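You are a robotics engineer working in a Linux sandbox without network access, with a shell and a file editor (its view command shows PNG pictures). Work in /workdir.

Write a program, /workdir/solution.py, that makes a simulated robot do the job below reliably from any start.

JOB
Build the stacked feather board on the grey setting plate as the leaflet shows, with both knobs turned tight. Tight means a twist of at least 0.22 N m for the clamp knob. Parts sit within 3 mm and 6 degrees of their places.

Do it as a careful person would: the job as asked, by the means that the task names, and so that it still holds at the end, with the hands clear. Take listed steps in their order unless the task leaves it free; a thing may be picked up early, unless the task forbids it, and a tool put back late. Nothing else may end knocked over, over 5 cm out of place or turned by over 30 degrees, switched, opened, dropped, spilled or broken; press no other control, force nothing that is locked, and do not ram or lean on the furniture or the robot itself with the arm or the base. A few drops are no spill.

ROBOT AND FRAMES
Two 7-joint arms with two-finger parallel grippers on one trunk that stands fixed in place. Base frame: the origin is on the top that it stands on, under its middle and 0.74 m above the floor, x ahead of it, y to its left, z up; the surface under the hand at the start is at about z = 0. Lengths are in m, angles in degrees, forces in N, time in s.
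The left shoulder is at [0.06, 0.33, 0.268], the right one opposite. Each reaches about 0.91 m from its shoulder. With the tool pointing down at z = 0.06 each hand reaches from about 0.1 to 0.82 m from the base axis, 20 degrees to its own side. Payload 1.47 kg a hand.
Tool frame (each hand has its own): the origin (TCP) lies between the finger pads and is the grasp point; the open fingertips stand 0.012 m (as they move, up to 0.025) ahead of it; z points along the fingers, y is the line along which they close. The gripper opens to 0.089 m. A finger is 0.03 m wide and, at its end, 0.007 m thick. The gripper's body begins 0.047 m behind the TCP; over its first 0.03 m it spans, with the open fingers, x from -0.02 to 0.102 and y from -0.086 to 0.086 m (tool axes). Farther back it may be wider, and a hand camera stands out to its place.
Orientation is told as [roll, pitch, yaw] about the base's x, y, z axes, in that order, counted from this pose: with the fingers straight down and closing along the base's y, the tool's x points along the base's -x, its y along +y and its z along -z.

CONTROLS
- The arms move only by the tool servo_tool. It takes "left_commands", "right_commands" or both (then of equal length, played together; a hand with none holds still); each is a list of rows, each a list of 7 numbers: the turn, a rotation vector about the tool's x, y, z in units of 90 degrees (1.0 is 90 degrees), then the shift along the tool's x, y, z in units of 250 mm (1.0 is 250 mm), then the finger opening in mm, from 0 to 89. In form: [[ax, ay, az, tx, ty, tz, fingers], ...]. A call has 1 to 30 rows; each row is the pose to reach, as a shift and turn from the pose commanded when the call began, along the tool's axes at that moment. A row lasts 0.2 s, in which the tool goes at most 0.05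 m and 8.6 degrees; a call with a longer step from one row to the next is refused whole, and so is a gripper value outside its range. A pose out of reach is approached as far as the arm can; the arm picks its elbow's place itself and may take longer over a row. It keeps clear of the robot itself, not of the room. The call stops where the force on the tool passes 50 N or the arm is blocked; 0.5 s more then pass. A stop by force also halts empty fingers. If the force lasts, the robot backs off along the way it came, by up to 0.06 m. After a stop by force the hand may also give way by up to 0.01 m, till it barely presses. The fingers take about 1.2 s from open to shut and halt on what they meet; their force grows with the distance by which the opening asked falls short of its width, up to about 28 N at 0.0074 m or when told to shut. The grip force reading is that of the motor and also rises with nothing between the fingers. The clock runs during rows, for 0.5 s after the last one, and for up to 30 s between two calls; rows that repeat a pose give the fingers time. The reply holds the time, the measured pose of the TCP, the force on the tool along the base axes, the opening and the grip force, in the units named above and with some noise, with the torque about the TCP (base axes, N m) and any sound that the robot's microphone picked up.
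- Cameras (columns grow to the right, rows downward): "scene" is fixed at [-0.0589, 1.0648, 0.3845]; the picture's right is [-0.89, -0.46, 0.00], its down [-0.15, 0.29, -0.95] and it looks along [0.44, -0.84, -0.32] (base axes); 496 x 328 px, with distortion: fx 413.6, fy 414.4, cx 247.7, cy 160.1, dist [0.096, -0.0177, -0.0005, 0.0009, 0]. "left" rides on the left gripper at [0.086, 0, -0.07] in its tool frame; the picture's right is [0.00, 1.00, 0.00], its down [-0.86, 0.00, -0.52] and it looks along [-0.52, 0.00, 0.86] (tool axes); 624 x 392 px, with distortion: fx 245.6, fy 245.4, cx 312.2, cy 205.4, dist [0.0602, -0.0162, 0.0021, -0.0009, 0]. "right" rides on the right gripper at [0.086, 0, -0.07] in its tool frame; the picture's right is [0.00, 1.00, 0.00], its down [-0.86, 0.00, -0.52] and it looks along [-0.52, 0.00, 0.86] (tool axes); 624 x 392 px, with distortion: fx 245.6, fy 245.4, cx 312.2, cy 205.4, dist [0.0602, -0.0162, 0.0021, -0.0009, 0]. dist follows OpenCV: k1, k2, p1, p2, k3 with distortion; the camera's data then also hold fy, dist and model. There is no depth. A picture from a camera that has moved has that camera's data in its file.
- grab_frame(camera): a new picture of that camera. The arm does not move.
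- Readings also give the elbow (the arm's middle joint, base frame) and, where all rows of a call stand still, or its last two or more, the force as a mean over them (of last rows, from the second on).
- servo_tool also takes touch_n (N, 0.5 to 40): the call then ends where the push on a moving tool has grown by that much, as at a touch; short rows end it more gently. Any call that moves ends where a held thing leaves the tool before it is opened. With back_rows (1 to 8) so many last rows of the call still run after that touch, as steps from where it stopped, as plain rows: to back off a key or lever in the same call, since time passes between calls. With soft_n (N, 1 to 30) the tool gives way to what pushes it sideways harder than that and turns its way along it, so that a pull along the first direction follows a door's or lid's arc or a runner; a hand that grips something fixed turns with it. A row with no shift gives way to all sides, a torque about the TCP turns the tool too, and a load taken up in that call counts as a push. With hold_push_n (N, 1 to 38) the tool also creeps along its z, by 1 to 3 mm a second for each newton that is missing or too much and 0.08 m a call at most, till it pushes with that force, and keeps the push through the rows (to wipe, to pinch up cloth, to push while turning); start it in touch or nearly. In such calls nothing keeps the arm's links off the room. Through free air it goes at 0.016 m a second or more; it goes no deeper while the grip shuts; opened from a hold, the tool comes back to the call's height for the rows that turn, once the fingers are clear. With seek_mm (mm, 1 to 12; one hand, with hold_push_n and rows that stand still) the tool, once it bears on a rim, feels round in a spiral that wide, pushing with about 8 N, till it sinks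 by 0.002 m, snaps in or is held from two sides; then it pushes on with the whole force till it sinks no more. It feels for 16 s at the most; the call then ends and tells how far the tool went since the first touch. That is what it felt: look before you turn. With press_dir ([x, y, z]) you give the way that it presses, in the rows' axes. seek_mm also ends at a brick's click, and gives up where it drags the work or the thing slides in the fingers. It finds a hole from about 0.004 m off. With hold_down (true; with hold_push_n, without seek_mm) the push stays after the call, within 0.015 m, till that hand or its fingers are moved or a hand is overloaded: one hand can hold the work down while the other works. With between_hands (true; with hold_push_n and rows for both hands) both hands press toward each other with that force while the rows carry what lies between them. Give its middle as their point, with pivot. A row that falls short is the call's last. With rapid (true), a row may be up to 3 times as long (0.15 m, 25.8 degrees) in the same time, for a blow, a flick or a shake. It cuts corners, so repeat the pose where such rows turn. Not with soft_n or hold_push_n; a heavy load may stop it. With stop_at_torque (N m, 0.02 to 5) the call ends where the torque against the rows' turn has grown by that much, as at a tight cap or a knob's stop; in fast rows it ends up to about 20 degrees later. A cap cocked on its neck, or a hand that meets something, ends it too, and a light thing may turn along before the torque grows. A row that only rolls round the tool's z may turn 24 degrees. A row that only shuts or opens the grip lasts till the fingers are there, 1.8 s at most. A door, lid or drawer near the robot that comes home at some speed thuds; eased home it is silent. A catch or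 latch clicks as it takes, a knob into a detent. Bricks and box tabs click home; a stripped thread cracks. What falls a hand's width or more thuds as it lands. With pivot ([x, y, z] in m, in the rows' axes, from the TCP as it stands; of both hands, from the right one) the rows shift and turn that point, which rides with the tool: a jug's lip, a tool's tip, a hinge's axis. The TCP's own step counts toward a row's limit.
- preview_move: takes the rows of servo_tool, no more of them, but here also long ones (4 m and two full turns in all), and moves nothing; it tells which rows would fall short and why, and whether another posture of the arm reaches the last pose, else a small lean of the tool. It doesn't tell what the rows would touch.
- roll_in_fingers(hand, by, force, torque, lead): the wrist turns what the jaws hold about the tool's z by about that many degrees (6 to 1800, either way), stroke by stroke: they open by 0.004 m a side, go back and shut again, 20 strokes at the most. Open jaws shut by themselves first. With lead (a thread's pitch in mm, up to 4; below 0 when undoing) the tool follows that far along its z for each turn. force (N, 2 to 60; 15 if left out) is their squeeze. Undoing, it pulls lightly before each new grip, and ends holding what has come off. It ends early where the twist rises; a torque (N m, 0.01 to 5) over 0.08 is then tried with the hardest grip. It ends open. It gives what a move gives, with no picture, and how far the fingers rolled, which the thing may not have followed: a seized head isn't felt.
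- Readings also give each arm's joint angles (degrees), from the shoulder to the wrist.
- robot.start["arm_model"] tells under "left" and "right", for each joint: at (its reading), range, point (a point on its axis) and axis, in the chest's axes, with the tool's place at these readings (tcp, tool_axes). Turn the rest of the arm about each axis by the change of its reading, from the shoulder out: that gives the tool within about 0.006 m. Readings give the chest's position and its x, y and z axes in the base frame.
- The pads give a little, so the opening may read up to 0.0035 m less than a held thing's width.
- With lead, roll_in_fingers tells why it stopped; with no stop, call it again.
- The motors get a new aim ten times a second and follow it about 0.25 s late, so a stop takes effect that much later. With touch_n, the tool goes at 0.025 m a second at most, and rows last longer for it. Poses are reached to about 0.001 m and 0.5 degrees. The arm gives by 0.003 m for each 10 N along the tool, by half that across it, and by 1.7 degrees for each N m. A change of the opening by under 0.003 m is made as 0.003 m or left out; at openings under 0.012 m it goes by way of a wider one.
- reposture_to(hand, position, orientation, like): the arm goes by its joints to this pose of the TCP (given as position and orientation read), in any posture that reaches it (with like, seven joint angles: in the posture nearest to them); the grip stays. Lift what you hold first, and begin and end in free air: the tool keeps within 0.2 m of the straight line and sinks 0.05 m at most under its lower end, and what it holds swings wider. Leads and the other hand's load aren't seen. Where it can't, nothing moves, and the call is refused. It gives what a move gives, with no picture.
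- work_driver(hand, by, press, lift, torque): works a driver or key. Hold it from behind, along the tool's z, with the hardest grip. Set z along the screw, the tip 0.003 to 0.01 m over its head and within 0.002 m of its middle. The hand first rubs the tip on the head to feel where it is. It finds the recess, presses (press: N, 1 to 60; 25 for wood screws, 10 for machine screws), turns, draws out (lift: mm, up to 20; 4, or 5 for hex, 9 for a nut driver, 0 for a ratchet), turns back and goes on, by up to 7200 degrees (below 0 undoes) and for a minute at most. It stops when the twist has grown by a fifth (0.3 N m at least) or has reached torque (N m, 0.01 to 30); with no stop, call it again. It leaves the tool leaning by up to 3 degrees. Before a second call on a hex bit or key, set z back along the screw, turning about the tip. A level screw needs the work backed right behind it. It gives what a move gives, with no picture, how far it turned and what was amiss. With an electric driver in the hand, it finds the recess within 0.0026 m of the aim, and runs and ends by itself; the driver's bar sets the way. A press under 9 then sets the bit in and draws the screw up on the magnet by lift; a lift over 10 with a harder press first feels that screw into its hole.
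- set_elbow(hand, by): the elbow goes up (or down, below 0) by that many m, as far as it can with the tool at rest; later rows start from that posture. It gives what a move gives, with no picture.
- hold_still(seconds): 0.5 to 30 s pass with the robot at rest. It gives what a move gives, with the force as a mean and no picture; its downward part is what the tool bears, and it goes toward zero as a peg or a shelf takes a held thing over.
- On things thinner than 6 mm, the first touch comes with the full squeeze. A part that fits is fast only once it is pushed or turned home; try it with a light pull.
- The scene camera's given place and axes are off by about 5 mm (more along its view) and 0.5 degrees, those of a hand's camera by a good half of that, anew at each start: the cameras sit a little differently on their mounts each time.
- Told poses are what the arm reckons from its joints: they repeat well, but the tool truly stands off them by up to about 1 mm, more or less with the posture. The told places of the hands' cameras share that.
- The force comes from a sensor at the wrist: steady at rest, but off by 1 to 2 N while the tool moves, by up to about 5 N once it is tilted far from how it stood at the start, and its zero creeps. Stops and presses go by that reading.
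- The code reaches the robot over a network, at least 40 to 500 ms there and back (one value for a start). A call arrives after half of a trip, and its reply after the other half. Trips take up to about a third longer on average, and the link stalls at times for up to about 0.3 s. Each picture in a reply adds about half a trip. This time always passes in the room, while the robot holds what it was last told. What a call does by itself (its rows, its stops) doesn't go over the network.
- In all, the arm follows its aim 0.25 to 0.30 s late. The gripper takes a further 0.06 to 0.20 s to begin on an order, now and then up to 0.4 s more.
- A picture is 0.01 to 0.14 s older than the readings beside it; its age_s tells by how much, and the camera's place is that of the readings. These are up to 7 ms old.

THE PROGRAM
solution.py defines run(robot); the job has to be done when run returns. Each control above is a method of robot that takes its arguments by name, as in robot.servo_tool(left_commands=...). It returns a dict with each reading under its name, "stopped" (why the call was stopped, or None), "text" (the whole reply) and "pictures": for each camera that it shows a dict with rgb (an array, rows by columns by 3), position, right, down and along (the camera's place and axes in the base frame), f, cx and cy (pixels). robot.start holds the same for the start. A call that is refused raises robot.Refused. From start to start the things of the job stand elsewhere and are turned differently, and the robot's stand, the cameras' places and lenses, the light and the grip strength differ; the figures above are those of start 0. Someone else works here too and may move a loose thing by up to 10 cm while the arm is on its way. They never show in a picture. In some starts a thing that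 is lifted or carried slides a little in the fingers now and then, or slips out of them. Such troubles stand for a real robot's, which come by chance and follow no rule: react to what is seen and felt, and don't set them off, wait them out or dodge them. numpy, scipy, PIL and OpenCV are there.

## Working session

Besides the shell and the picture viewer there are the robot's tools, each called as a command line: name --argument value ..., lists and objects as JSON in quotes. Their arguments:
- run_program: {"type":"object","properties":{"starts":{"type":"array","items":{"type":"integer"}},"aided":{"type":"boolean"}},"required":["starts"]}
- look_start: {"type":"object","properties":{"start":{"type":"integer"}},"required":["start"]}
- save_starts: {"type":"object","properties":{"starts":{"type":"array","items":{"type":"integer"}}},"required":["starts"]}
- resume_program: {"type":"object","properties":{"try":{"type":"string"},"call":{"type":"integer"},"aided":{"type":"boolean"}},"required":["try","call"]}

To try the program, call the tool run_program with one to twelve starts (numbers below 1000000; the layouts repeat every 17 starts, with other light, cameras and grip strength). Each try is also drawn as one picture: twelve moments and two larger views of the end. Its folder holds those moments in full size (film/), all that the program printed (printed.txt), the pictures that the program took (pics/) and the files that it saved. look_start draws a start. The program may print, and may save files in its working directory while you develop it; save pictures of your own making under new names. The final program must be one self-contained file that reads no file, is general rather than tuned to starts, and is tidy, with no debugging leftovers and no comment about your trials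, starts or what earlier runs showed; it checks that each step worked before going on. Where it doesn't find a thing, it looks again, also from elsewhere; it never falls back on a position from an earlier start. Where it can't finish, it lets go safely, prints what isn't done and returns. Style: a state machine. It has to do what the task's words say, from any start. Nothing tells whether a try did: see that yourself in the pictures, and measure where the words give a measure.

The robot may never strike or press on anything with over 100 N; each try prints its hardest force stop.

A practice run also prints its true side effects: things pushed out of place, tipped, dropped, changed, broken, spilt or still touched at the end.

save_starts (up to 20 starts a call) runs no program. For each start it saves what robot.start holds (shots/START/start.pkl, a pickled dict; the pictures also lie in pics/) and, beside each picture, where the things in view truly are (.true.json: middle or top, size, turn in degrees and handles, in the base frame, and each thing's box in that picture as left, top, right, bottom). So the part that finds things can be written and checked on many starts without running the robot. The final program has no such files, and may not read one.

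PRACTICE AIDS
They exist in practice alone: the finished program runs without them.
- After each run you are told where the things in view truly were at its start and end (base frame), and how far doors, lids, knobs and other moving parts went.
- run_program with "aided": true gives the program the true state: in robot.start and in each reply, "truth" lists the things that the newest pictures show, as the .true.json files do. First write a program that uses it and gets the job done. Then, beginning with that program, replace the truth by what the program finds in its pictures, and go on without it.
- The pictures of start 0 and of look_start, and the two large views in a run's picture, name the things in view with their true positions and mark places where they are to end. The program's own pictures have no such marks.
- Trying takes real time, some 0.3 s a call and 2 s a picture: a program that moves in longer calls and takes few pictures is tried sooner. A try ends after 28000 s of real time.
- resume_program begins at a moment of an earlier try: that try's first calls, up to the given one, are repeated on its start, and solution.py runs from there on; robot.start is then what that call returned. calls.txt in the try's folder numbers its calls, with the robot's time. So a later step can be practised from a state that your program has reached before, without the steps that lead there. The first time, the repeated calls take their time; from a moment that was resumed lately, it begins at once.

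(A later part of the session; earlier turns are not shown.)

run_program --starts '[61,62,63,64,65,66,67,68,69,70,71,72]'

```text
start 61: the program ran to its end; ended at 904 s after 523 calls; force stops 0; side effects: none; picture: runs/038_start61/film.png
truly, at the start (base frame, m): mitre bar middle [0.447, 0.592, 0.045], turned -88.0 degrees; feather board body middle [0.154, 0.808, 0.01], turned -101.0 degrees; feather middle [0.372, 0.345, 0.008], turned -22.0 degrees; feather middle [0.147, 0.598, 0.008], turned -100.0 degrees; feather middle [0.44, 0.289, 0.008], turned -116.0 degrees; feather middle [0.305, 0.222, 0.008], turned -23.0 degrees; feather middle [0.164, 0.483, 0.008], turned -155.0 degrees; feather board body middle [0.39, 0.837, 0.01], turned -105.0 degrees; feather middle [0.142, 0.267, 0.008], turned 178.0 degrees; feather middle [0.441, 0.113, 0.008], turned -108.0 degrees; feather middle [0.536, 0.175, 0.008], turned 78.0 degrees; feather middle [0.35, 0.095, 0.008], turned 175.0 degrees; feather middle [0.254, 0.356, 0.008], turned -103.0 degrees; spacer middle [0.222, 0.508, 0.014], turned 93.0 degrees; spacer middle [0.492, 0.644, 0.014], turned 178.0 degrees; clamp knob middle [0.482, 0.415, 0.013], turned 88.0 degrees
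truly, at the end (base frame, m): mitre bar middle [0.35, 0.57, 0.053], turned 90.0 degrees; feather board body middle [0.342, 0.57, 0.028], turned -90.0 degrees; feather middle [0.289, 0.634, 0.029], turned -91.0 degrees; feather middle [0.288, 0.602, 0.029], turned -91.0 degrees; feather middle [0.289, 0.506, 0.029], turned -91.0 degrees; feather middle [0.288, 0.569, 0.076], turned -91.0 degrees; feather board body middle [0.342, 0.569, 0.075], turned -90.0 degrees; feather middle [0.142, 0.267, 0.008], turned 177.0 degrees; feather middle [0.288, 0.633, 0.076], turned -91.0 degrees; feather middle [0.288, 0.601, 0.076], turned -91.0 degrees; feather middle [0.254, 0.356, 0.008], turned -103.0 degrees; spacer middle [0.349, 0.648, 0.051], turned 176.0 degrees; clamp knob middle [0.482, 0.415, 0.013], turned 88.0 degrees; clamp knob middle [0.228, 0.143, 0.013], turned -11.0 degrees; leg middle [0.332, -0.436, 0.022], turned -87.0 degrees; handle knob middle [0.33, -0.073, 0.076], turned -90.0 degrees
line_up: the body has slid in the fingers
line_up: the feather has slid in the fingers
take: the feather has been moved
line_up: the feather has slid in the fingers
take: the left hand fell short
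recover: the left hand fell short
recover: the left hand fell short
recover: the left hand fell short
recover: the left hand fell short
recover: the left hand fell short
recover: the left hand fell short
recover: the left hand fell short
recover: the left hand fell short
recover: the left hand fell short
recover: the left hand fell short
recover: the left hand fell short
recover: the left hand fell short
recover: the left hand fell short
recover: the left hand fell short
recover: the left hand fell short
recover: the left hand fell short
recover: the left hand fell short
recover: the left hand fell short
recover: the left hand fell short
recover: the left hand fell short
recover: the left hand fell short
recover: the left hand fell short
recover: the left hand fell short
recover: the left hand fell short
recover: the left hand fell short
recover: the left hand fell short
recover: the left hand fell short
recover: the left hand fell short
recover: the left hand fell short
recover: the left hand fell short
recover: the left hand fell short
recover: the left hand fell short
recover: the left hand fell short
recover: the left hand fell short
recover: the left hand fell short
recover: the left hand fell short
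recover: the left hand fell short
recover: the left hand fell short
recover: the left hand fell short
recover: the left hand fell short
recover: the left hand fell short
recover: the left hand fell short
recover: the left hand fell short
recover: the left hand fell short
recover: the left hand fell short
Not done: feather, feather, knob, knob

start 62: the program ran to its end; ended at 1083 s after 635 calls; force stops 0; side effects: none; picture: runs/038_start62/film.png
truly, at the start (base frame, m): mitre bar middle [0.456, 0.042, 0.045], turned -100.0 degrees; feather board body middle [0.261, 0.302, 0.01], turned 170.0 degrees; feather middle [0.392, -0.193, 0.008], turned -89.0 degrees; feather middle [0.226, 0.1, 0.008], turned -15.0 degrees; feather middle [0.359, -0.075, 0.008], turned 80.0 degrees; feather middle [0.346, -0.304, 0.008], turned -64.0 degrees; feather board body middle [0.514, 0.393, 0.01], turned -152.0 degrees; feather middle [0.209, -0.263, 0.008], turned 74.0 degrees; feather middle [0.275, -0.178, 0.008], turned 15.0 degrees; feather middle [0.569, -0.354, 0.008], turned -176.0 degrees; feather middle [0.505, -0.279, 0.008], turned -145.0 degrees; feather middle [0.241, -0.398, 0.008], turned -99.0 degrees; spacer middle [0.102, -0.228, 0.014], turned -19.0 degrees; spacer middle [0.22, -0.027, 0.014], turned 91.0 degrees; clamp knob middle [0.346, -0.374, 0.013], turned -52.0 degrees; clamp knob middle [0.438, -0.127, 0.013], turned -142.0 degrees
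truly, at the end (base frame, m): mitre bar middle [0.35, 0.071, 0.053], turned -90.0 degrees; feather board body middle [0.343, 0.07, 0.028], turned -90.0 degrees; feather middle [0.29, 0.037, 0.076], turned -90.0 degrees; feather middle [0.29, 0.07, 0.029], turned -91.0 degrees; feather middle [0.289, 0.038, 0.029], turned -91.0 degrees; feather middle [0.29, 0.102, 0.076], turned -90.0 degrees; feather middle [0.29, 0.006, 0.029], turned -91.0 degrees; feather board body middle [0.343, 0.07, 0.074], turned -90.0 degrees; feather middle [0.29, 0.07, 0.076], turned -91.0 degrees; feather middle [0.29, 0.134, 0.076], turned -91.0 degrees; feather middle [0.289, 0.102, 0.029], turned -91.0 degrees; feather middle [0.289, 0.134, 0.029], turned -91.0 degrees; feather middle [0.29, 0.006, 0.076], turned -91.0 degrees; spacer middle [0.35, -0.007, 0.051], turned -141.0 degrees; spacer middle [0.35, 0.149, 0.051], turned 89.0 degrees; clamp knob middle [0.351, 0.148, 0.096], turned -8.0 degrees
The feather board is built.

start 63: the program ran to its end; ended at 1449 s after 764 calls; force stops 0; side effects: none; picture: runs/038_start63/film.png
truly, at the start (base frame, m): mitre bar middle [0.392, 0.234, 0.045], turned -87.0 degrees; feather board body middle [0.213, 0.482, 0.01], turned -124.0 degrees; feather middle [0.074, 0.071, 0.008], turned 48.0 degrees; feather middle [0.376, -0.024, 0.008], turned 151.0 degrees; feather middle [0.125, -0.1, 0.008], turned -119.0 degrees; feather middle [0.23, -0.07, 0.008], turned 122.0 degrees; feather middle [0.179, -0.224, 0.008], turned 104.0 degrees; feather board body middle [0.401, 0.504, 0.01], turned -102.0 degrees; feather middle [0.403, -0.132, 0.008], turned 57.0 degrees; feather middle [0.269, 0.053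, 0.008], turned 138.0 degrees; feather middle [0.607, -0.053, 0.008], turned 103.0 degrees; feather middle [0.479, -0.063, 0.008], turned -153.0 degrees; feather middle [0.307, -0.14, 0.008], turned -139.0 degrees; spacer middle [0.178, 0.237, 0.014], turned -163.0 degrees; spacer middle [0.364, 0.045, 0.014], turned 46.0 degrees; clamp knob middle [0.455, 0.208, 0.013], turned -155.0 degrees
truly, at the end (base frame, m): mitre bar middle [0.3, 0.22, 0.053], turned -90.0 degrees; feather board body middle [0.293, 0.219, 0.074], turned -90.0 degrees; feather middle [0.24, 0.187, 0.076], turned -91.0 degrees; feather middle [0.241, 0.283, 0.076], turned -91.0 degrees; feather middle [0.239, 0.252, 0.029], turned -91.0 degrees; feather middle [0.239, 0.156, 0.029], turned -91.0 degrees; feather middle [0.239, 0.156, 0.076], turned -91.0 degrees; feather board body middle [0.293, 0.22, 0.028], turned -90.0 degrees; feather middle [0.239, 0.188, 0.029], turned -91.0 degrees; feather middle [0.24, 0.252, 0.076], turned -91.0 degrees; feather middle [0.24, 0.22, 0.076], turned -92.0 degrees; feather middle [0.239, 0.22, 0.029], turned -91.0 degrees; feather middle [0.24, 0.284, 0.029], turned -91.0 degrees; spacer middle [0.3, 0.141, 0.051], turned -100.0 degrees; clamp knob middle [0.299, 0.142, 0.096], turned 169.0 degrees; clamp knob middle [0.301, 0.297, 0.096], turned -47.0 degrees
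approach: the right arm could not bring the feather to its place
approach: the right arm could not bring the feather to its place
take: the feather is out of reach this way
The feather board is built.

start 64: the program ran to its end; ended at 1326 s after 671 calls; force stops 0; side effects: none; picture: runs/038_start64/film.png
truly, at the start (base frame, m): mitre bar middle [0.423, 0.236, 0.045], turned -102.0 degrees; feather board body middle [0.125, 0.485, 0.01], turned 10.0 degrees; feather middle [0.108, 0.152, 0.008], turned -64.0 degrees; feather middle [0.175, -0.22, 0.008], turned 75.0 degrees; feather middle [0.171, -0.02, 0.008], turned -107.0 degrees; feather middle [0.355, 0.058, 0.008], turned 122.0 degrees; feather middle [0.437, -0.247, 0.008], turned -105.0 degrees; feather board body middle [0.378, 0.497, 0.01], turned 178.0 degrees; feather middle [0.13, 0.051, 0.008], turned -42.0 degrees; feather middle [0.19, 0.213, 0.008], turned -125.0 degrees; feather middle [0.26, -0.034, 0.008], turned -4.0 degrees; feather middle [0.373, -0.149, 0.008], turned -115.0 degrees; feather middle [0.259, -0.218, 0.008], turned 57.0 degrees; spacer middle [0.428, 0.089, 0.014], turned -159.0 degrees; spacer middle [0.326, -0.005, 0.014], turned -128.0 degrees; clamp knob middle [0.338, -0.083, 0.013], turned -85.0 degrees
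truly, at the end (base frame, m): mitre bar middle [0.3, 0.22, 0.053], turned -90.0 degrees; feather board body middle [0.293, 0.22, 0.074], turned -90.0 degrees; feather middle [0.239, 0.188, 0.076], turned -91.0 degrees; feather middle [0.239, 0.156, 0.076], turned -91.0 degrees; feather middle [0.24, 0.283, 0.029], turned -90.0 degrees; feather middle [0.24, 0.22, 0.076], turned -91.0 degrees; feather middle [0.24, 0.187, 0.029], turned -91.0 degrees; feather board body middle [0.293, 0.219, 0.028], turned -90.0 degrees; feather middle [0.24, 0.219, 0.029], turned -91.0 degrees; feather middle [0.24, 0.284, 0.076], turned -91.0 degrees; feather middle [0.24, 0.155, 0.029], turned -90.0 degrees; feather middle [0.24, 0.251, 0.029], turned -90.0 degrees; feather middle [0.239, 0.252, 0.076], turned -91.0 degrees; spacer middle [0.3, 0.298, 0.051], turned -131.0 degrees; spacer middle [0.3, 0.142, 0.051], turned -129.0 degrees; clamp knob middle [0.3, 0.297, 0.096], turned -85.0 degrees
approach: the right arm has no clear route
approach: the right arm could not bring the feather to its place
approach: the right arm could not bring the feather to its place
The feather board is built.

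start 65: the program ran to its end; ended at 1083 s after 629 calls; force stops 0; side effects: none; picture: runs/038_start65/film.png
truly, at the start (base frame, m): mitre bar middle [0.436, 0.296, 0.045], turned -93.0 degrees; feather board body middle [0.197, 0.519, 0.01], turned -65.0 degrees; feather middle [0.246, -0.092, 0.008], turned 5.0 degrees; feather middle [0.175, 0.228, 0.008], turned 9.0 degrees; feather middle [0.282, 0.03, 0.008], turned 170.0 degrees; feather middle [0.164, -0.161, 0.008], turned 179.0 degrees; feather middle [0.47, -0.002, 0.008], turned -68.0 degrees; feather board body middle [0.452, 0.563, 0.01], turned -87.0 degrees; feather middle [0.083, 0.217, 0.008], turned -167.0 degrees; feather middle [0.119, 0.07, 0.008], turned -138.0 degrees; feather middle [0.492, 0.116, 0.008], turned 84.0 degrees; feather middle [0.404, 0.003, 0.008], turned -12.0 degrees; feather middle [0.353, 0.079, 0.008], turned -161.0 degrees; spacer middle [0.369, -0.184, 0.014], turned 57.0 degrees; spacer middle [0.572, -0.073, 0.014], turned -154.0 degrees; clamp knob middle [0.492, 0.348, 0.013], turned 173.0 degrees
truly, at the end (base frame, m): mitre bar middle [0.35, 0.271, 0.053], turned -90.0 degrees; feather board body middle [0.344, 0.27, 0.074], turned -90.0 degrees; feather middle [0.289, 0.206, 0.029], turned -91.0 degrees; feather middle [0.29, 0.206, 0.076], turned -92.0 degrees; feather middle [0.291, 0.302, 0.076], turned -91.0 degrees; feather middle [0.291, 0.271, 0.076], turned -92.0 degrees; feather middle [0.289, 0.302, 0.029], turned -91.0 degrees; feather board body middle [0.342, 0.27, 0.028], turned -90.0 degrees; feather middle [0.29, 0.239, 0.076], turned -92.0 degrees; feather middle [0.289, 0.27, 0.029], turned -91.0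 degrees; feather middle [0.291, 0.335, 0.076], turned -92.0 degrees; feather middle [0.289, 0.238, 0.029], turned -91.0 degrees; feather middle [0.289, 0.334, 0.029], turned -91.0 degrees; spacer middle [0.35, 0.348, 0.051], turned 114.0 degrees; spacer middle [0.35, 0.192, 0.051], turned -153.0 degrees; clamp knob middle [0.35, 0.349, 0.096], turned 130.0 degrees
take: the feather has been moved
The feather board is built.

start 66: the program ran to its end; ended at 1173 s after 565 calls; force stops 0; side effects: none; picture: runs/038_start66/film.png
truly, at the start (base frame, m): mitre bar middle [0.442, 0.211, 0.045], turned -96.0 degrees; feather board body middle [0.236, 0.507, 0.01], turned -146.0 degrees; feather middle [0.272, 0.043, 0.008], turned 16.0 degrees; feather middle [0.395, -0.238, 0.008], turned 22.0 degrees; feather middle [0.278, -0.063, 0.008], turned 143.0 degrees; feather middle [0.486, 0.032, 0.008], turned 102.0 degrees; feather middle [0.24, -0.166, 0.008], turned -116.0 degrees; feather board body middle [0.45, 0.438, 0.01], turned -104.0 degrees; feather middle [0.446, -0.15, 0.008], turned -54.0 degrees; feather middle [0.349, 0.008, 0.008], turned 117.0 degrees; feather middle [0.198, 0.191, 0.008], turned 142.0 degrees; feather middle [0.601, -0.072, 0.008], turned 116.0 degrees; feather middle [0.245, -0.265, 0.008], turned 25.0 degrees; spacer middle [0.499, 0.097, 0.014], turned 68.0 degrees; spacer middle [0.181, 0.292, 0.014], turned 149.0 degrees; clamp knob middle [0.455, -0.054, 0.013], turned -52.0 degrees
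truly, at the end (base frame, m): mitre bar middle [0.35, 0.22, 0.053], turned 90.0 degrees; feather board body middle [0.343, 0.22, 0.074], turned -90.0 degrees; feather middle [0.29, 0.22, 0.029], turned -91.0 degrees; feather middle [0.29, 0.188, 0.029], turned -91.0 degrees; feather middle [0.289, 0.188, 0.076], turned -91.0 degrees; feather middle [0.29, 0.156, 0.029], turned -91.0 degrees; feather middle [0.29, 0.284, 0.029], turned -91.0 degrees; feather board body middle [0.344, 0.22, 0.028], turned -90.0 degrees; feather middle [0.29, 0.252, 0.029], turned -91.0 degrees; feather middle [0.289, 0.252, 0.076], turned -91.0 degrees; feather middle [0.289, 0.284, 0.076], turned -91.0 degrees; feather middle [0.289, 0.22, 0.076], turned -91.0 degrees; feather middle [0.289, 0.156, 0.076], turned -91.0 degrees; spacer middle [0.35, 0.299, 0.051], turned 97.0 degrees; spacer middle [0.35, 0.142, 0.051], turned 174.0 degrees; clamp knob middle [0.351, 0.298, 0.096], turned -49.0 degrees
The feather board is built.

start 67: the program ran to its end; ended at 985 s after 585 calls; force stops 0; side effects: none; picture: runs/038_start67/film.png
truly, at the start (base frame, m): mitre bar middle [0.453, 0.276, 0.045], turned -89.0 degrees; feather board body middle [0.147, 0.568, 0.01], turned -99.0 degrees; feather middle [0.296, 0.089, 0.008], turned 148.0 degrees; feather middle [0.191, 0.356, 0.008], turned 44.0 degrees; feather middle [0.45, 0.051, 0.008], turned 134.0 degrees; feather middle [0.408, -0.052, 0.008], turned 55.0 degrees; feather board body middle [0.336, 0.535, 0.01], turned 59.0 degrees; feather middle [0.5, 0.337, 0.008], turned 178.0 degrees; feather middle [0.217, 0.038, 0.008], turned -162.0 degrees; feather middle [0.21, 0.233, 0.008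], turned 96.0 degrees; feather middle [0.511, -0.041, 0.008], turned 3.0 degrees; spacer middle [0.391, -0.223, 0.014], turned -133.0 degrees; spacer middle [0.303, -0.08, 0.014], turned 7.0 degrees; clamp knob middle [0.331, 0.017, 0.013], turned 111.0 degrees; clamp knob middle [0.408, 0.13, 0.013], turned 103.0 degrees; feather board leaflet middle [0.644, 0.27, 0.133], turned -90.0 degrees
truly, at the end (base frame, m): mitre bar middle [0.35, 0.27, 0.053], turned -90.0 degrees; feather board body middle [0.342, 0.27, 0.028], turned -90.0 degrees; feather middle [0.289, 0.27, 0.029], turned -91.0 degrees; feather middle [0.289, 0.27, 0.076], turned -91.0 degrees; feather middle [0.289, 0.207, 0.029], turned -91.0 degrees; feather middle [0.288, 0.238, 0.029], turned -91.0 degrees; feather middle [0.289, 0.303, 0.029], turned -91.0 degrees; feather board body middle [0.342, 0.27, 0.074], turned -90.0 degrees; feather middle [0.289, 0.302, 0.076], turned -90.0 degrees; feather middle [0.289, 0.333, 0.076], turned -90.0 degrees; feather middle [0.289, 0.206, 0.076], turned -91.0 degrees; feather middle [0.289, 0.335, 0.029], turned -91.0 degrees; feather middle [0.289, 0.238, 0.076], turned -92.0 degrees; spacer middle [0.35, 0.348, 0.051], turned -69.0 degrees; spacer middle [0.35, 0.192, 0.051], turned 38.0 degrees; clamp knob middle [0.35, 0.348, 0.096], turned 134.0 degrees
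approach: the left arm has no clear route
The feather board is built.

start 68: the program ran to its end; ended at 1122 s after 623 calls; force stops 0; side effects: none; picture: runs/038_start68/film.png
truly, at the start (base frame, m): mitre bar middle [0.441, 0.225, 0.045], turned -91.0 degrees; feather board body middle [0.232, 0.51, 0.01], turned -99.0 degrees; feather middle [0.392, -0.022, 0.008], turned 152.0 degrees; feather middle [0.503, 0.154, 0.008], turned -108.0 degrees; feather middle [0.339, 0.053, 0.008], turned -179.0 degrees; feather middle [0.188, 0.163, 0.008], turned -107.0 degrees; feather board body middle [0.433, 0.463, 0.01], turned 103.0 degrees; feather middle [0.417, 0.066, 0.008], turned -73.0 degrees; feather middle [0.187, 0.038, 0.008], turned 179.0 degrees; feather middle [0.27, -0.007, 0.008], turned 37.0 degrees; feather middle [0.498, -0.103, 0.008], turned 166.0 degrees; spacer middle [0.224, 0.242, 0.014], turned -171.0 degrees; spacer middle [0.488, 0.291, 0.014], turned -143.0 degrees; clamp knob middle [0.324, -0.211, 0.013], turned 79.0 degrees; clamp knob middle [0.614, -0.189, 0.013], turned 53.0 degrees; feather board leaflet middle [0.644, 0.22, 0.133], turned -90.0 degrees
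truly, at the end (base frame, m): mitre bar middle [0.35, 0.22, 0.053], turned -90.0 degrees; feather board body middle [0.343, 0.219, 0.074], turned -90.0 degrees; feather middle [0.29, 0.252, 0.076], turned -91.0 degrees; feather middle [0.289, 0.22, 0.029], turned -91.0 degrees; feather middle [0.289, 0.156, 0.029], turned -91.0 degrees; feather middle [0.289, 0.156, 0.076], turned -92.0 degrees; feather middle [0.289, 0.283, 0.029], turned -91.0 degrees; feather board body middle [0.342, 0.219, 0.028], turned -90.0 degrees; feather middle [0.289, 0.187, 0.076], turned -90.0 degrees; feather middle [0.288, 0.251, 0.029], turned -91.0 degrees; feather middle [0.29, 0.22, 0.076], turned -91.0 degrees; feather middle [0.29, 0.284, 0.076], turned -91.0 degrees; feather middle [0.289, 0.188, 0.029], turned -91.0 degrees; spacer middle [0.35, 0.298, 0.051], turned -143.0 degrees; spacer middle [0.35, 0.141, 0.051], turned -143.0 degrees; clamp knob middle [0.35, 0.299, 0.096], turned 99.0 degrees
take: the feather has been moved
approach: the right arm has no clear route
The feather board is built.

start 69: the program ran to its end; ended at 1473 s after 780 calls; force stops 0; side effects: none; picture: runs/038_start69/film.png
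truly, at the start (base frame, m): mitre bar middle [0.463, 0.31, 0.045], turned -85.0 degrees; feather board body middle [0.219, 0.496, 0.01], turned 37.0 degrees; feather middle [0.522, -0.13, 0.008], turned 85.0 degrees; feather middle [0.211, 0.354, 0.008], turned -71.0 degrees; feather middle [0.343, 0.042, 0.008], turned 68.0 degrees; feather middle [0.473, -0.05, 0.008], turned 174.0 degrees; feather middle [0.224, -0.09, 0.008], turned -52.0 degrees; feather board body middle [0.415, 0.524, 0.01], turned -99.0 degrees; feather middle [0.317, -0.139, 0.008], turned 16.0 degrees; feather middle [0.482, 0.139, 0.008], turned 166.0 degrees; feather middle [0.207, 0.106, 0.008], turned -25.0 degrees; feather middle [0.619, 0.044, 0.008], turned 129.0 degrees; feather middle [0.389, -0.079, 0.008], turned -178.0 degrees; spacer middle [0.446, 0.013, 0.014], turned 41.0 degrees; spacer middle [0.417, 0.078, 0.014], turned 53.0 degrees; clamp knob middle [0.161, 0.233, 0.013], turned -126.0 degrees
truly, at the end (base frame, m): mitre bar middle [0.35, 0.27, 0.053], turned -90.0 degrees; feather board body middle [0.341, 0.27, 0.075], turned -90.0 degrees; feather middle [0.289, 0.239, 0.029], turned -91.0 degrees; feather middle [0.289, 0.335, 0.029], turned -91.0 degrees; feather middle [0.289, 0.271, 0.029], turned -91.0 degrees; feather middle [0.287, 0.332, 0.076], turned -89.0 degrees; feather middle [0.288, 0.269, 0.076], turned -91.0 degrees; feather board body middle [0.343, 0.271, 0.028], turned -90.0 degrees; feather middle [0.289, 0.303, 0.029], turned -91.0 degrees; feather middle [0.287, 0.301, 0.076], turned -90.0 degrees; feather middle [0.288, 0.237, 0.076], turned -91.0 degrees; feather middle [0.289, 0.207, 0.029], turned -91.0 degrees; spacer middle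 [0.349, 0.348, 0.051], turned 83.0 degrees; clamp knob middle [0.161, 0.233, 0.013], turned -126.0 degrees; clamp knob middle [0.633, -0.033, 0.013], turned -12.0 degrees; handle knob middle [0.33, -0.569, 0.076], turned -90.0 degrees
line_up: the feather has slid in the fingers
line_up: the feather has slid in the fingers
enter: the feather has slid in the fingers
line_up: the feather does not go in
take: the feather is not between the fingers
take: the right hand was stopped (stopped in row 3 (right hand): the held thing left the tool; the commanded pose is now the measured one)
take: the right hand was stopped (stopped in row 3 (right hand): the held thing left the tool; the commanded pose is now the measured one)
No feather is to be found.
Not done: feather, knob, knob

start 70: the program ran to its end; ended at 1411 s after 657 calls; force stops 0; side effects: none; picture: runs/038_start70/film.png
truly, at the start (base frame, m): mitre bar middle [0.437, 0.291, 0.045], turned -98.0 degrees; feather board body middle [0.14, 0.506, 0.01], turned -137.0 degrees; feather middle [0.499, 0.304, 0.008], turned -15.0 degrees; feather middle [0.213, 0.204, 0.008], turned -1.0 degrees; feather middle [0.356, 0.139, 0.008], turned -177.0 degrees; feather middle [0.559, -0.009, 0.008], turned -59.0 degrees; feather middle [0.203, -0.09, 0.008], turned -37.0 degrees; feather board body middle [0.386, 0.674, 0.01], turned -87.0 degrees; feather middle [0.527, -0.076, 0.008], turned -96.0 degrees; feather middle [0.368, 0.221, 0.008], turned 95.0 degrees; feather middle [0.07, 0.189, 0.008], turned -80.0 degrees; feather middle [0.489, 0.132, 0.008], turned -62.0 degrees; feather middle [0.422, 0.06, 0.008], turned -43.0 degrees; spacer middle [0.333, 0.002, 0.014],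 turned 90.0 degrees; spacer middle [0.589, 0.12, 0.014], turned -65.0 degrees; clamp knob middle [0.279, 0.111, 0.013], turned 18.0 degrees
truly, at the end (base frame, m): mitre bar middle [0.35, 0.37, 0.053], turned -90.0 degrees; feather board body middle [0.342, 0.37, 0.074], turned -90.0 degrees; feather middle [0.289, 0.306, 0.029], turned -91.0 degrees; feather middle [0.288, 0.306, 0.076], turned -91.0 degrees; feather middle [0.289, 0.369, 0.029], turned -91.0 degrees; feather middle [0.288, 0.402, 0.076], turned -91.0 degrees; feather board body middle [0.343, 0.369, 0.028], turned -90.0 degrees; feather middle [0.288, 0.338, 0.076], turned -92.0 degrees; feather middle [0.289, 0.337, 0.029], turned -91.0 degrees; feather middle [0.288, 0.37, 0.076], turned -91.0 degrees; feather middle [0.29, 0.402, 0.029], turned -91.0 degrees; feather middle [0.289, 0.433, 0.076], turned -91.0 degrees; spacer middle [0.349, 0.292, 0.051], turned -34.0 degrees; clamp knob middle [0.351, 0.293, 0.096], turned 22.0 degrees; clamp knob middle [0.351, 0.447, 0.096], turned -50.0 degrees; leg middle [0.332, -0.636, 0.022], turned -87.0 degrees
take: the feather has been moved
The feather board is built.

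start 71: the program ran to its end; ended at 1319 s after 783 calls; force stops 0; side effects: none; picture: runs/038_start71/film.png
truly, at the start (base frame, m): mitre bar middle [0.448, 0.202, 0.045], turned -93.0 degrees; feather board body middle [0.229, 0.396, 0.01], turned 20.0 degrees; feather middle [0.508, 0.173, 0.008], turned 152.0 degrees; feather middle [0.108, -0.044, 0.008], turned -121.0 degrees; feather middle [0.255, -0.304, 0.008], turned 135.0 degrees; feather middle [0.259, -0.105, 0.008], turned -162.0 degrees; feather middle [0.614, -0.114, 0.008], turned -49.0 degrees; feather board body middle [0.418, 0.431, 0.01], turned -92.0 degrees; feather middle [0.51, -0.255, 0.008], turned 16.0 degrees; feather middle [0.342, -0.031, 0.008], turned 31.0 degrees; feather middle [0.169, 0.234, 0.008], turned -84.0 degrees; feather middle [0.22, -0.006, 0.008], turned 143.0 degrees; feather middle [0.44, 0.043, 0.008], turned 104.0 degrees; spacer middle [0.5, 0.005, 0.014], turned 172.0 degrees; spacer middle [0.635, -0.05, 0.014], turned 173.0 degrees; clamp knob middle [0.429, -0.203, 0.013], turned 131.0 degrees
truly, at the end (base frame, m): mitre bar middle [0.35, 0.17, 0.053], turned -90.0 degrees; feather board body middle [0.343, 0.169, 0.074], turned -90.0 degrees; feather middle [0.289, 0.17, 0.076], turned -91.0 degrees; feather middle [0.29, 0.234, 0.029], turned -91.0 degrees; feather middle [0.289, 0.106, 0.076], turned -92.0 degrees; feather middle [0.29, 0.202, 0.029], turned -91.0 degrees; feather middle [0.29, 0.17, 0.029], turned -91.0 degrees; feather board body middle [0.343, 0.169, 0.028], turned -90.0 degrees; feather middle [0.289, 0.138, 0.076], turned -91.0 degrees; feather middle [0.29, 0.138, 0.029], turned -91.0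 degrees; feather middle [0.29, 0.201, 0.076], turned -91.0 degrees; feather middle [0.29, 0.234, 0.076], turned -91.0 degrees; feather middle [0.289, 0.106, 0.029], turned -91.0 degrees; spacer middle [0.35, 0.091, 0.051], turned 113.0 degrees; clamp knob middle [0.351, 0.092, 0.096], turned 27.0 degrees; clamp knob middle [0.349, 0.248, 0.096], turned 167.0 degrees
line_up: the feather has slid in the fingers
line_up: the feather has slid in the fingers
take: the body has been moved
approach: the body is not where it was
line_up: the feather does not go in
The feather board is built.

start 72: the program ran to its end; ended at 1264 s after 715 calls; force stops 0; side effects: none; picture: runs/038_start72/film.png
truly, at the start (base frame, m): mitre bar middle [0.438, 0.093, 0.045], turned -88.0 degrees; feather board body middle [0.207, 0.284, 0.01], turned 89.0 degrees; feather middle [0.492, -0.024, 0.008], turned -2.0 degrees; feather middle [0.222, 0.058, 0.008], turned -162.0 degrees; feather middle [0.237, -0.123, 0.008], turned -57.0 degrees; feather middle [0.211, -0.205, 0.008], turned 53.0 degrees; feather board body middle [0.38, 0.386, 0.01], turned 67.0 degrees; feather middle [0.497, 0.087, 0.008], turned 171.0 degrees; feather middle [0.292, -0.36, 0.008], turned -10.0 degrees; feather middle [0.427, -0.349, 0.008], turned -103.0 degrees; feather middle [0.296, -0.216, 0.008], turned -126.0 degrees; feather middle [0.327, -0.113, 0.008], turned -106.0 degrees; spacer middle [0.545, -0.306, 0.014], turned -4.0 degrees; spacer middle [0.362, -0.221, 0.014], turned 114.0 degrees; clamp knob middle [0.461, -0.112, 0.013], turned 70.0 degrees; clamp knob middle [0.486, -0.233, 0.013], turned -30.0 degrees
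truly, at the end (base frame, m): mitre bar middle [0.35, 0.12, 0.053], turned -90.0 degrees; feather board body middle [0.344, 0.12, 0.074], turned -90.0 degrees; feather middle [0.291, 0.12, 0.029], turned -91.0 degrees; feather middle [0.29, 0.056, 0.076], turned -91.0 degrees; feather middle [0.291, 0.088, 0.029], turned -91.0 degrees; feather middle [0.291, 0.152, 0.029], turned -91.0 degrees; feather middle [0.291, 0.152, 0.076], turned -91.0 degrees; feather board body middle [0.345, 0.12, 0.028], turned -90.0 degrees; feather middle [0.291, 0.184, 0.076], turned -91.0 degrees; feather middle [0.29, 0.088, 0.076], turned -91.0 degrees; feather middle [0.291, 0.12, 0.076], turned -91.0 degrees; feather middle [0.291, 0.184, 0.029], turned -91.0 degrees; feather middle [0.291, 0.056, 0.029], turned -91.0 degrees; spacer middle [0.35, 0.042, 0.051], turned 54.0 degrees; spacer middle [0.35, 0.198, 0.051], turned 144.0 degrees; clamp knob middle [0.351, 0.199, 0.096], turned 64.0 degrees
line_up: the mitre bar has slid in the fingers
take: the feather has been moved
The feather board is built.
```

```bash
cd /workdir; ls runs/038_start61; ls runs/038_start61/pics | tail -5; sed -n '455,490p' runs/038_start61/calls.txt | cut -c1-260; cat src/d_arm.py
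```

```text
calls.txt
film
film.png
pics
printed.txt
solution.py
513_left.png
519_left.json
519_left.png
523_left.json
523_left.png
455 821.4 s grab_frame
456 823.5 s servo_tool
457 825.4 s servo_tool
458 827.2 s servo_tool
459 828.6 s servo_tool
460 830.1 s servo_tool
461 831.5 s servo_tool
462 833.0 s servo_tool
463 833.3 s grab_frame
464 835.7 s reposture_to
465 837.5 s reposture_to
466 837.9 s preview_move
467 839.9 s servo_tool
468 840.2 s grab_frame
469 840.9 s preview_move
470 842.0 s servo_tool
471 844.0 s servo_tool
472 844.4 s grab_frame
473 847.0 s servo_tool
474 848.9 s servo_tool
475 850.0 s servo_tool
476 851.0 s servo_tool
477 852.1 s servo_tool
478 853.1 s servo_tool
479 854.2 s servo_tool
480 855.3 s servo_tool
481 856.4 s servo_tool
482 857.5 s servo_tool
483 858.5 s servo_tool
484 859.5 s servo_tool
485 860.6 s servo_tool
486 861.6 s servo_tool
487 862.7 s servo_tool
488 863.7 s servo_tool
489 864.8 s servo_tool
490 865.8 s servo_tool


# ------------------------------------------------------------------ keeping clear
# Things in the room are rounded boxes (see block); what moves is rows of balls: x, y, z, radius.

class Solids:
    def __init__(self, boxes):
        frames = np.array([inv(T) for T, _, _ in boxes])
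        self.turns, self.shifts = frames[:, :3, :3], frames[:, :3, 3:]
        self.halves = np.array([half for _, half, _ in boxes])[..., None]
        self.roundings = np.array([rounding for _, _, rounding in boxes])[:, None]

    def gaps(self, balls):
        outside = np.maximum(np.abs(self.turns @ balls[:, :3].T + self.shifts) - self.halves, 0)
        return (np.sqrt((outside ** 2).sum(1)) - self.roundings).min(0) - balls[:, 3]

    def gap(self, balls):
        return self.gaps(balls).min()

    def meet(self, start, rays, lengths):
        """Which rays meet a box before they end."""
        start, rays = self.turns @ start[:, None] + self.shifts, self.turns @ rays.T + 1e-12
        walls = [(side * (self.halves + self.roundings[..., None]) - start) / rays for side in (1, -1)]
        return (np.maximum(np.minimum(*walls).max(1), 0) < np.minimum(np.maximum(*walls).min(1), lengths)).any(0)


def carried(T, balls):
    return np.column_stack([apply(T, balls[:, :3]), balls[:, 3]])


@functools.lru_cache(None)
def hand_balls(opening):
    """The hand in the tool's frame at an opening in mm."""
    half, tip = opening / 2, tip_reach(opening) / MM
    balls = [(0, 0, -140, 42), (94, 0, -86, 20), (72, 0, -98, 14), (50, 0, -108, 14), (-45, 0, -105, 20)]
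    for side in (1, -1):
        balls += [(x, side * (half + 3.5), tip - z, 3.5) for x in (-11.5, -6, 0, 6, 11.5) for z in (3.5, 9)]
        balls += [(x, side * (half + 6.5), tip - z, 6.5) for x in (-8.5, 0, 8.5) for z in (18.5, 28, 38)]
        balls += [(0, side * (half + 18), tip - 52, 18), (0, side * (36 + half * 0.7), -52, 19),
                  (0, side * 24, -77, 32), (0, side * 22, -110, 38)]
    return np.array(balls) * MM


# ------------------------------------------------------------------ the arms

TRUNK = block(0, 0, 135, 0, 0, 270, 0, 38)


class Fault(Exception):
    """Something did not go as planned; the state machine decides what follows."""


class OutOfReach(Fault):
    """An arm cannot get where a plan wants it."""


class Chain:
    """An arm's kinematics."""

    MARGIN = np.array([10, 8, 10, 3, 10, 8, 7])

    def __init__(self, start, hand):
        model, chest = start["arm_model"][hand], np.array(start["chest position"])
        self.rest, self.limits = np.array(model["at"]), np.array(model["range"])
        self.points = np.array(model["point"]) + chest
        self.axes = np.array(model["axis"]) / norm(model["axis"])[:, None]
        self.tool = pose(model["tcp"] + chest,
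                         Rotation.from_matrix(np.transpose(model["tool_axes"])).as_rotvec(degrees=True))
        self.base, self.wrist_sense = self.points[0, :2], np.sign(self.axes[6] @ self.tool[:3, 2])

    def forward(self, joints):
        """The tool's frame, and a point on each joint's axis and its direction."""
        T, points, axes = np.eye(4), [], []
        for point, axis, angle in zip(self.points, self.axes, joints - self.rest):
            points.append(T[:3, :3] @ point + T[:3, 3])
            axes.append(T[:3, :3] @ axis)
            step = pose(turn=axis * angle)
            step[:3, 3] = point - step[:3, :3] @ point
            T = T @ step
        return T @ self.tool, np.array(points), np.array(axes)

    def follow(self, joints, goal, swing=None):
        """The nearest joint angles that reach the goal; swing tilts the elbow's axis by so many degrees."""
        for _ in range(30):
            T, points, axes = self.forward(joints)
            error = np.r_[goal[:3, 3] - T[:3, 3], 0.3 * np.radians(turn_of(goal @ inv(T)))]
            slope = np.vstack([np.cross(axes, T[:3, 3] - points).T, 0.3 * axes.T])
            if swing is not None:
                error = np.r_[error, 0.2 * (np.sin(np.radians(swing)) - axes[3, 2])]
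                slope = np.vstack([slope, 0.2 * np.cross(axes, axes[3])[:, 2] * (np.arange(7) < 3)])
            if norm(error) < 3e-4:
                return joints
            step = np.degrees(slope.T @ np.linalg.solve(slope @ slope.T + 2e-4 * np.eye(len(error)), error))
            joints = joints + step * min(1, 20 / np.abs(step).max())
        return None

    def posture(self, goal, swing):
        """Joint angles for the goal with the elbow up, or None."""
        wrist = apply(goal, (0, 0, -0.2))[:2] - self.base
        far = norm(wrist)
        if not 0.13 < far < 0.73:
            return None
        joints = np.array([np.degrees(np.arctan2(wrist[1], wrist[0])) * self.axes[0, 2],
                           130 * (far - 0.35), 0, 205 - 190 * far, 0, 45, 0])
        T, _, axes = self.forward(joints)
        joints[6] = np.degrees(np.arctan2(np.cross(T[:3, 0], goal[:3, 0]) @ axes[6], T[:3, 0] @ goal[:3, 0]))
        joints = self.follow(joints, goal, swing)
        if joints is not None:
            joints[::2] = wrap(joints[::2])
        return joints if self.allows(joints) else None

    def allows(self, joints):
        return joints is not None and np.all((joints > self.limits[:, 0] + self.MARGIN)
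                                             & (joints < self.limits[:, 1] - self.MARGIN))

    def balls(self, joints):
        """The tool's frame, and the links from the shoulder to the wrist as balls."""
        T, points, axes = self.forward(joints)
        forearm = axes[4] * (axes[4] @ (points[4] - points[3]))
        middles = [*np.linspace(points[1], points[2], 5), points[3],
                   *np.linspace(points[4] - forearm, points[4], 5), apply(T, (0, 0, -0.21))]
        return T, np.column_stack([middles, [0.07] * 6 + [0.055] * 6])

    def column(self, margin=0):
        """The arm's foot, with its flange."""
        x, y = self.base / MM
        return [block(x, y, 135, 0, 0, 270, 0, 52 + margin), block(x, y, 4, 0, 0, 0, 0, 30)] + [
            block(x, y, 4, 110, 44, 0, yaw, 5) for yaw in (0, 45, 90, 135)]


class Arm:
    """One arm: its latest readings, the pose it was told to take, and its ways of moving."""

    def __init__(self, robot, hand):
        self.robot, self.hand = robot, hand
        self.chain = Chain(robot.start, hand)
        self.read(robot.start)
        self.aim, self.opening = self.pose, 89.0
        self.told_mount = inv(self.pose) @ camera_frame(robot.start["pictures"][hand])
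        self.mount = self.told_mount.copy()

    def read(self, reply):
        def value(name):
            return np.array(reply[f"{self.hand}_{name}"], float)

        turn = Rotation.from_euler("xyz", value("orientation"), degrees=True).as_rotvec(degrees=True)
        self.pose = pose(value("position"), turn) @ DOWN
        self.joints, self.gap, self.moment = value("joint angles"), value("opening") / MM, value("moment")
        self.force = value("mean force" if f"{self.hand}_mean force" in reply else "ft_force")
        self.stopped, self.text = reply["stopped"], reply.get("text", "")

    def view_of(self, picture):
        tool = camera_frame(picture) @ inv(self.told_mount)
        tool[:3, 3] = self.pose[:3, 3]
        return View(picture, tool, self.mount, self.gap)

    def look(self):
        return self.view_of(self.robot.grab_frame(camera=self.hand)["pictures"][self.hand])

    def rows(self, poses):
        steps = [inv(self.aim) @ T for T in poses]
        return {self.hand + "_commands": [np.r_[turn_of(step) / 90, step[:3, 3] / 0.25, self.opening].tolist()
                                          for step in steps]}

    def servo(self, poses, **options):
        self.read(self.robot.servo_tool(**self.rows(poses), **options))
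        off = inv(poses[-1]) @ self.pose
        short = "out of reach" in self.text and (norm(off[:3, 3]) > 0.003 or norm(turn_of(off)) > 3)
        self.aim = self.pose if self.stopped or short or "hold_push_n" in options else poses[-1]
        if short and not self.stopped:
            print(self.text[self.text.find("out of reach"):][:200].replace("\n", " "))  #dbg
            raise OutOfReach(f"the {self.hand} hand fell short")

    def line(self, goal, step):
        change = inv(self.aim) @ goal
        shift, turn = change[:3, 3], turn_of(change)
        count = int(np.ceil(max(norm(shift) / step, norm(turn) / 7, 1)))
        return [self.aim @ pose(shift * k / count, turn * k / count) for k in range(1, count + 1)]

    def glide(self, goal, step=0.02):
        """Goes straight to the goal through free air."""
        poses = self.line(goal, step)
        for first in range(0, len(poses), 30):
            self.servo(poses[first:first + 30])
            if self.stopped:
                raise Fault(f"the {self.hand} hand was stopped ({self.stopped})")

    def rise(self, height):
        self.glide(raised(self.aim, max(height - self.aim[2, 3], 0)))

    def feel(self, goal, force, step=0.004):
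        """Goes straight toward the goal till it meets something; says whether it did."""
        way = [self.aim] + self.line(goal, 0.0002)
        self.servo(self.line(goal, max(step, norm(goal[:3, 3] - self.aim[:3, 3]) / 29)), touch_n=force)
        if self.stopped and "row's line" in self.stopped:
            self.aim = min(way, key=lambda T: norm(T[:3, 3] - self.pose[:3, 3]))
        return bool(self.stopped)

    def miss(self, goal, point):
        """How far a point of the tool's frame lies from where the goal would have it."""
        return apply(self.pose, point) - apply(goal, point)

    def settle(self, goal, point, tolerance):
        """Comes down to the goal from a little above, again and again, till the point is where it should be.

        Says whether the tool met something."""
        for attempt in range(8):
            aim = goal if attempt == 0 else pose(-0.5 * self.miss(goal, point)) @ self.aim
            self.servo([raised(aim, height * MM) for height in (5, 5, 3.3, 1.6, 0)], touch_n=6)
            if self.stopped or norm(self.miss(goal, point)[:2]) < tolerance:
                break
        return bool(self.stopped)

    def twist(self, axis, angle, step, lead, **options):
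        """Turns clockwise about an upright axis, sinking by `lead` for each turn."""
        self.servo([flat(*axis, -lead * a / 360, -a) @ flat(*-axis) @ self.aim
                    for a in np.linspace(0, angle, int(np.ceil(angle / step)) + 1)[1:]], **options)

    def roll(self, angle):
        """Rolls the empty hand about its own axis."""
        self.servo([self.aim @ pose(turn=(0, 0, a)) for a in np.linspace(0, angle, int(abs(angle) / 20) + 2)[1:]])

    def can_glide(self, goal):
        return "fall short" not in self.robot.preview_move(**self.rows(self.line(goal, 0.03)))["text"]

    def can_reach(self, goal):
        text = self.robot.preview_move(**self.rows([goal]))["text"]  #dbg
        print("   preview", text[:260]) if "no clear posture" in text else 0  #dbg
        return "no clear posture" not in self.robot.preview_move(**self.rows([goal]))["text"]

    def set_fingers(self, opening):
        self.opening = float(opening)
        self.servo([self.aim] * 2)

    def reposture(self, joints, goal):
        angles = Rotation.from_matrix((goal @ DOWN)[:3, :3]).as_euler("xyz", degrees=True)
        self.read(self.robot.reposture_to(hand=self.hand, position=goal[:3, 3].tolist(),
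                                          orientation=angles.tolist(), like=joints.tolist()))
        self.aim = self.pose if self.stopped else goal
        if self.stopped:
            raise Fault(f"the {self.hand} arm was stopped ({self.stopped})")
```

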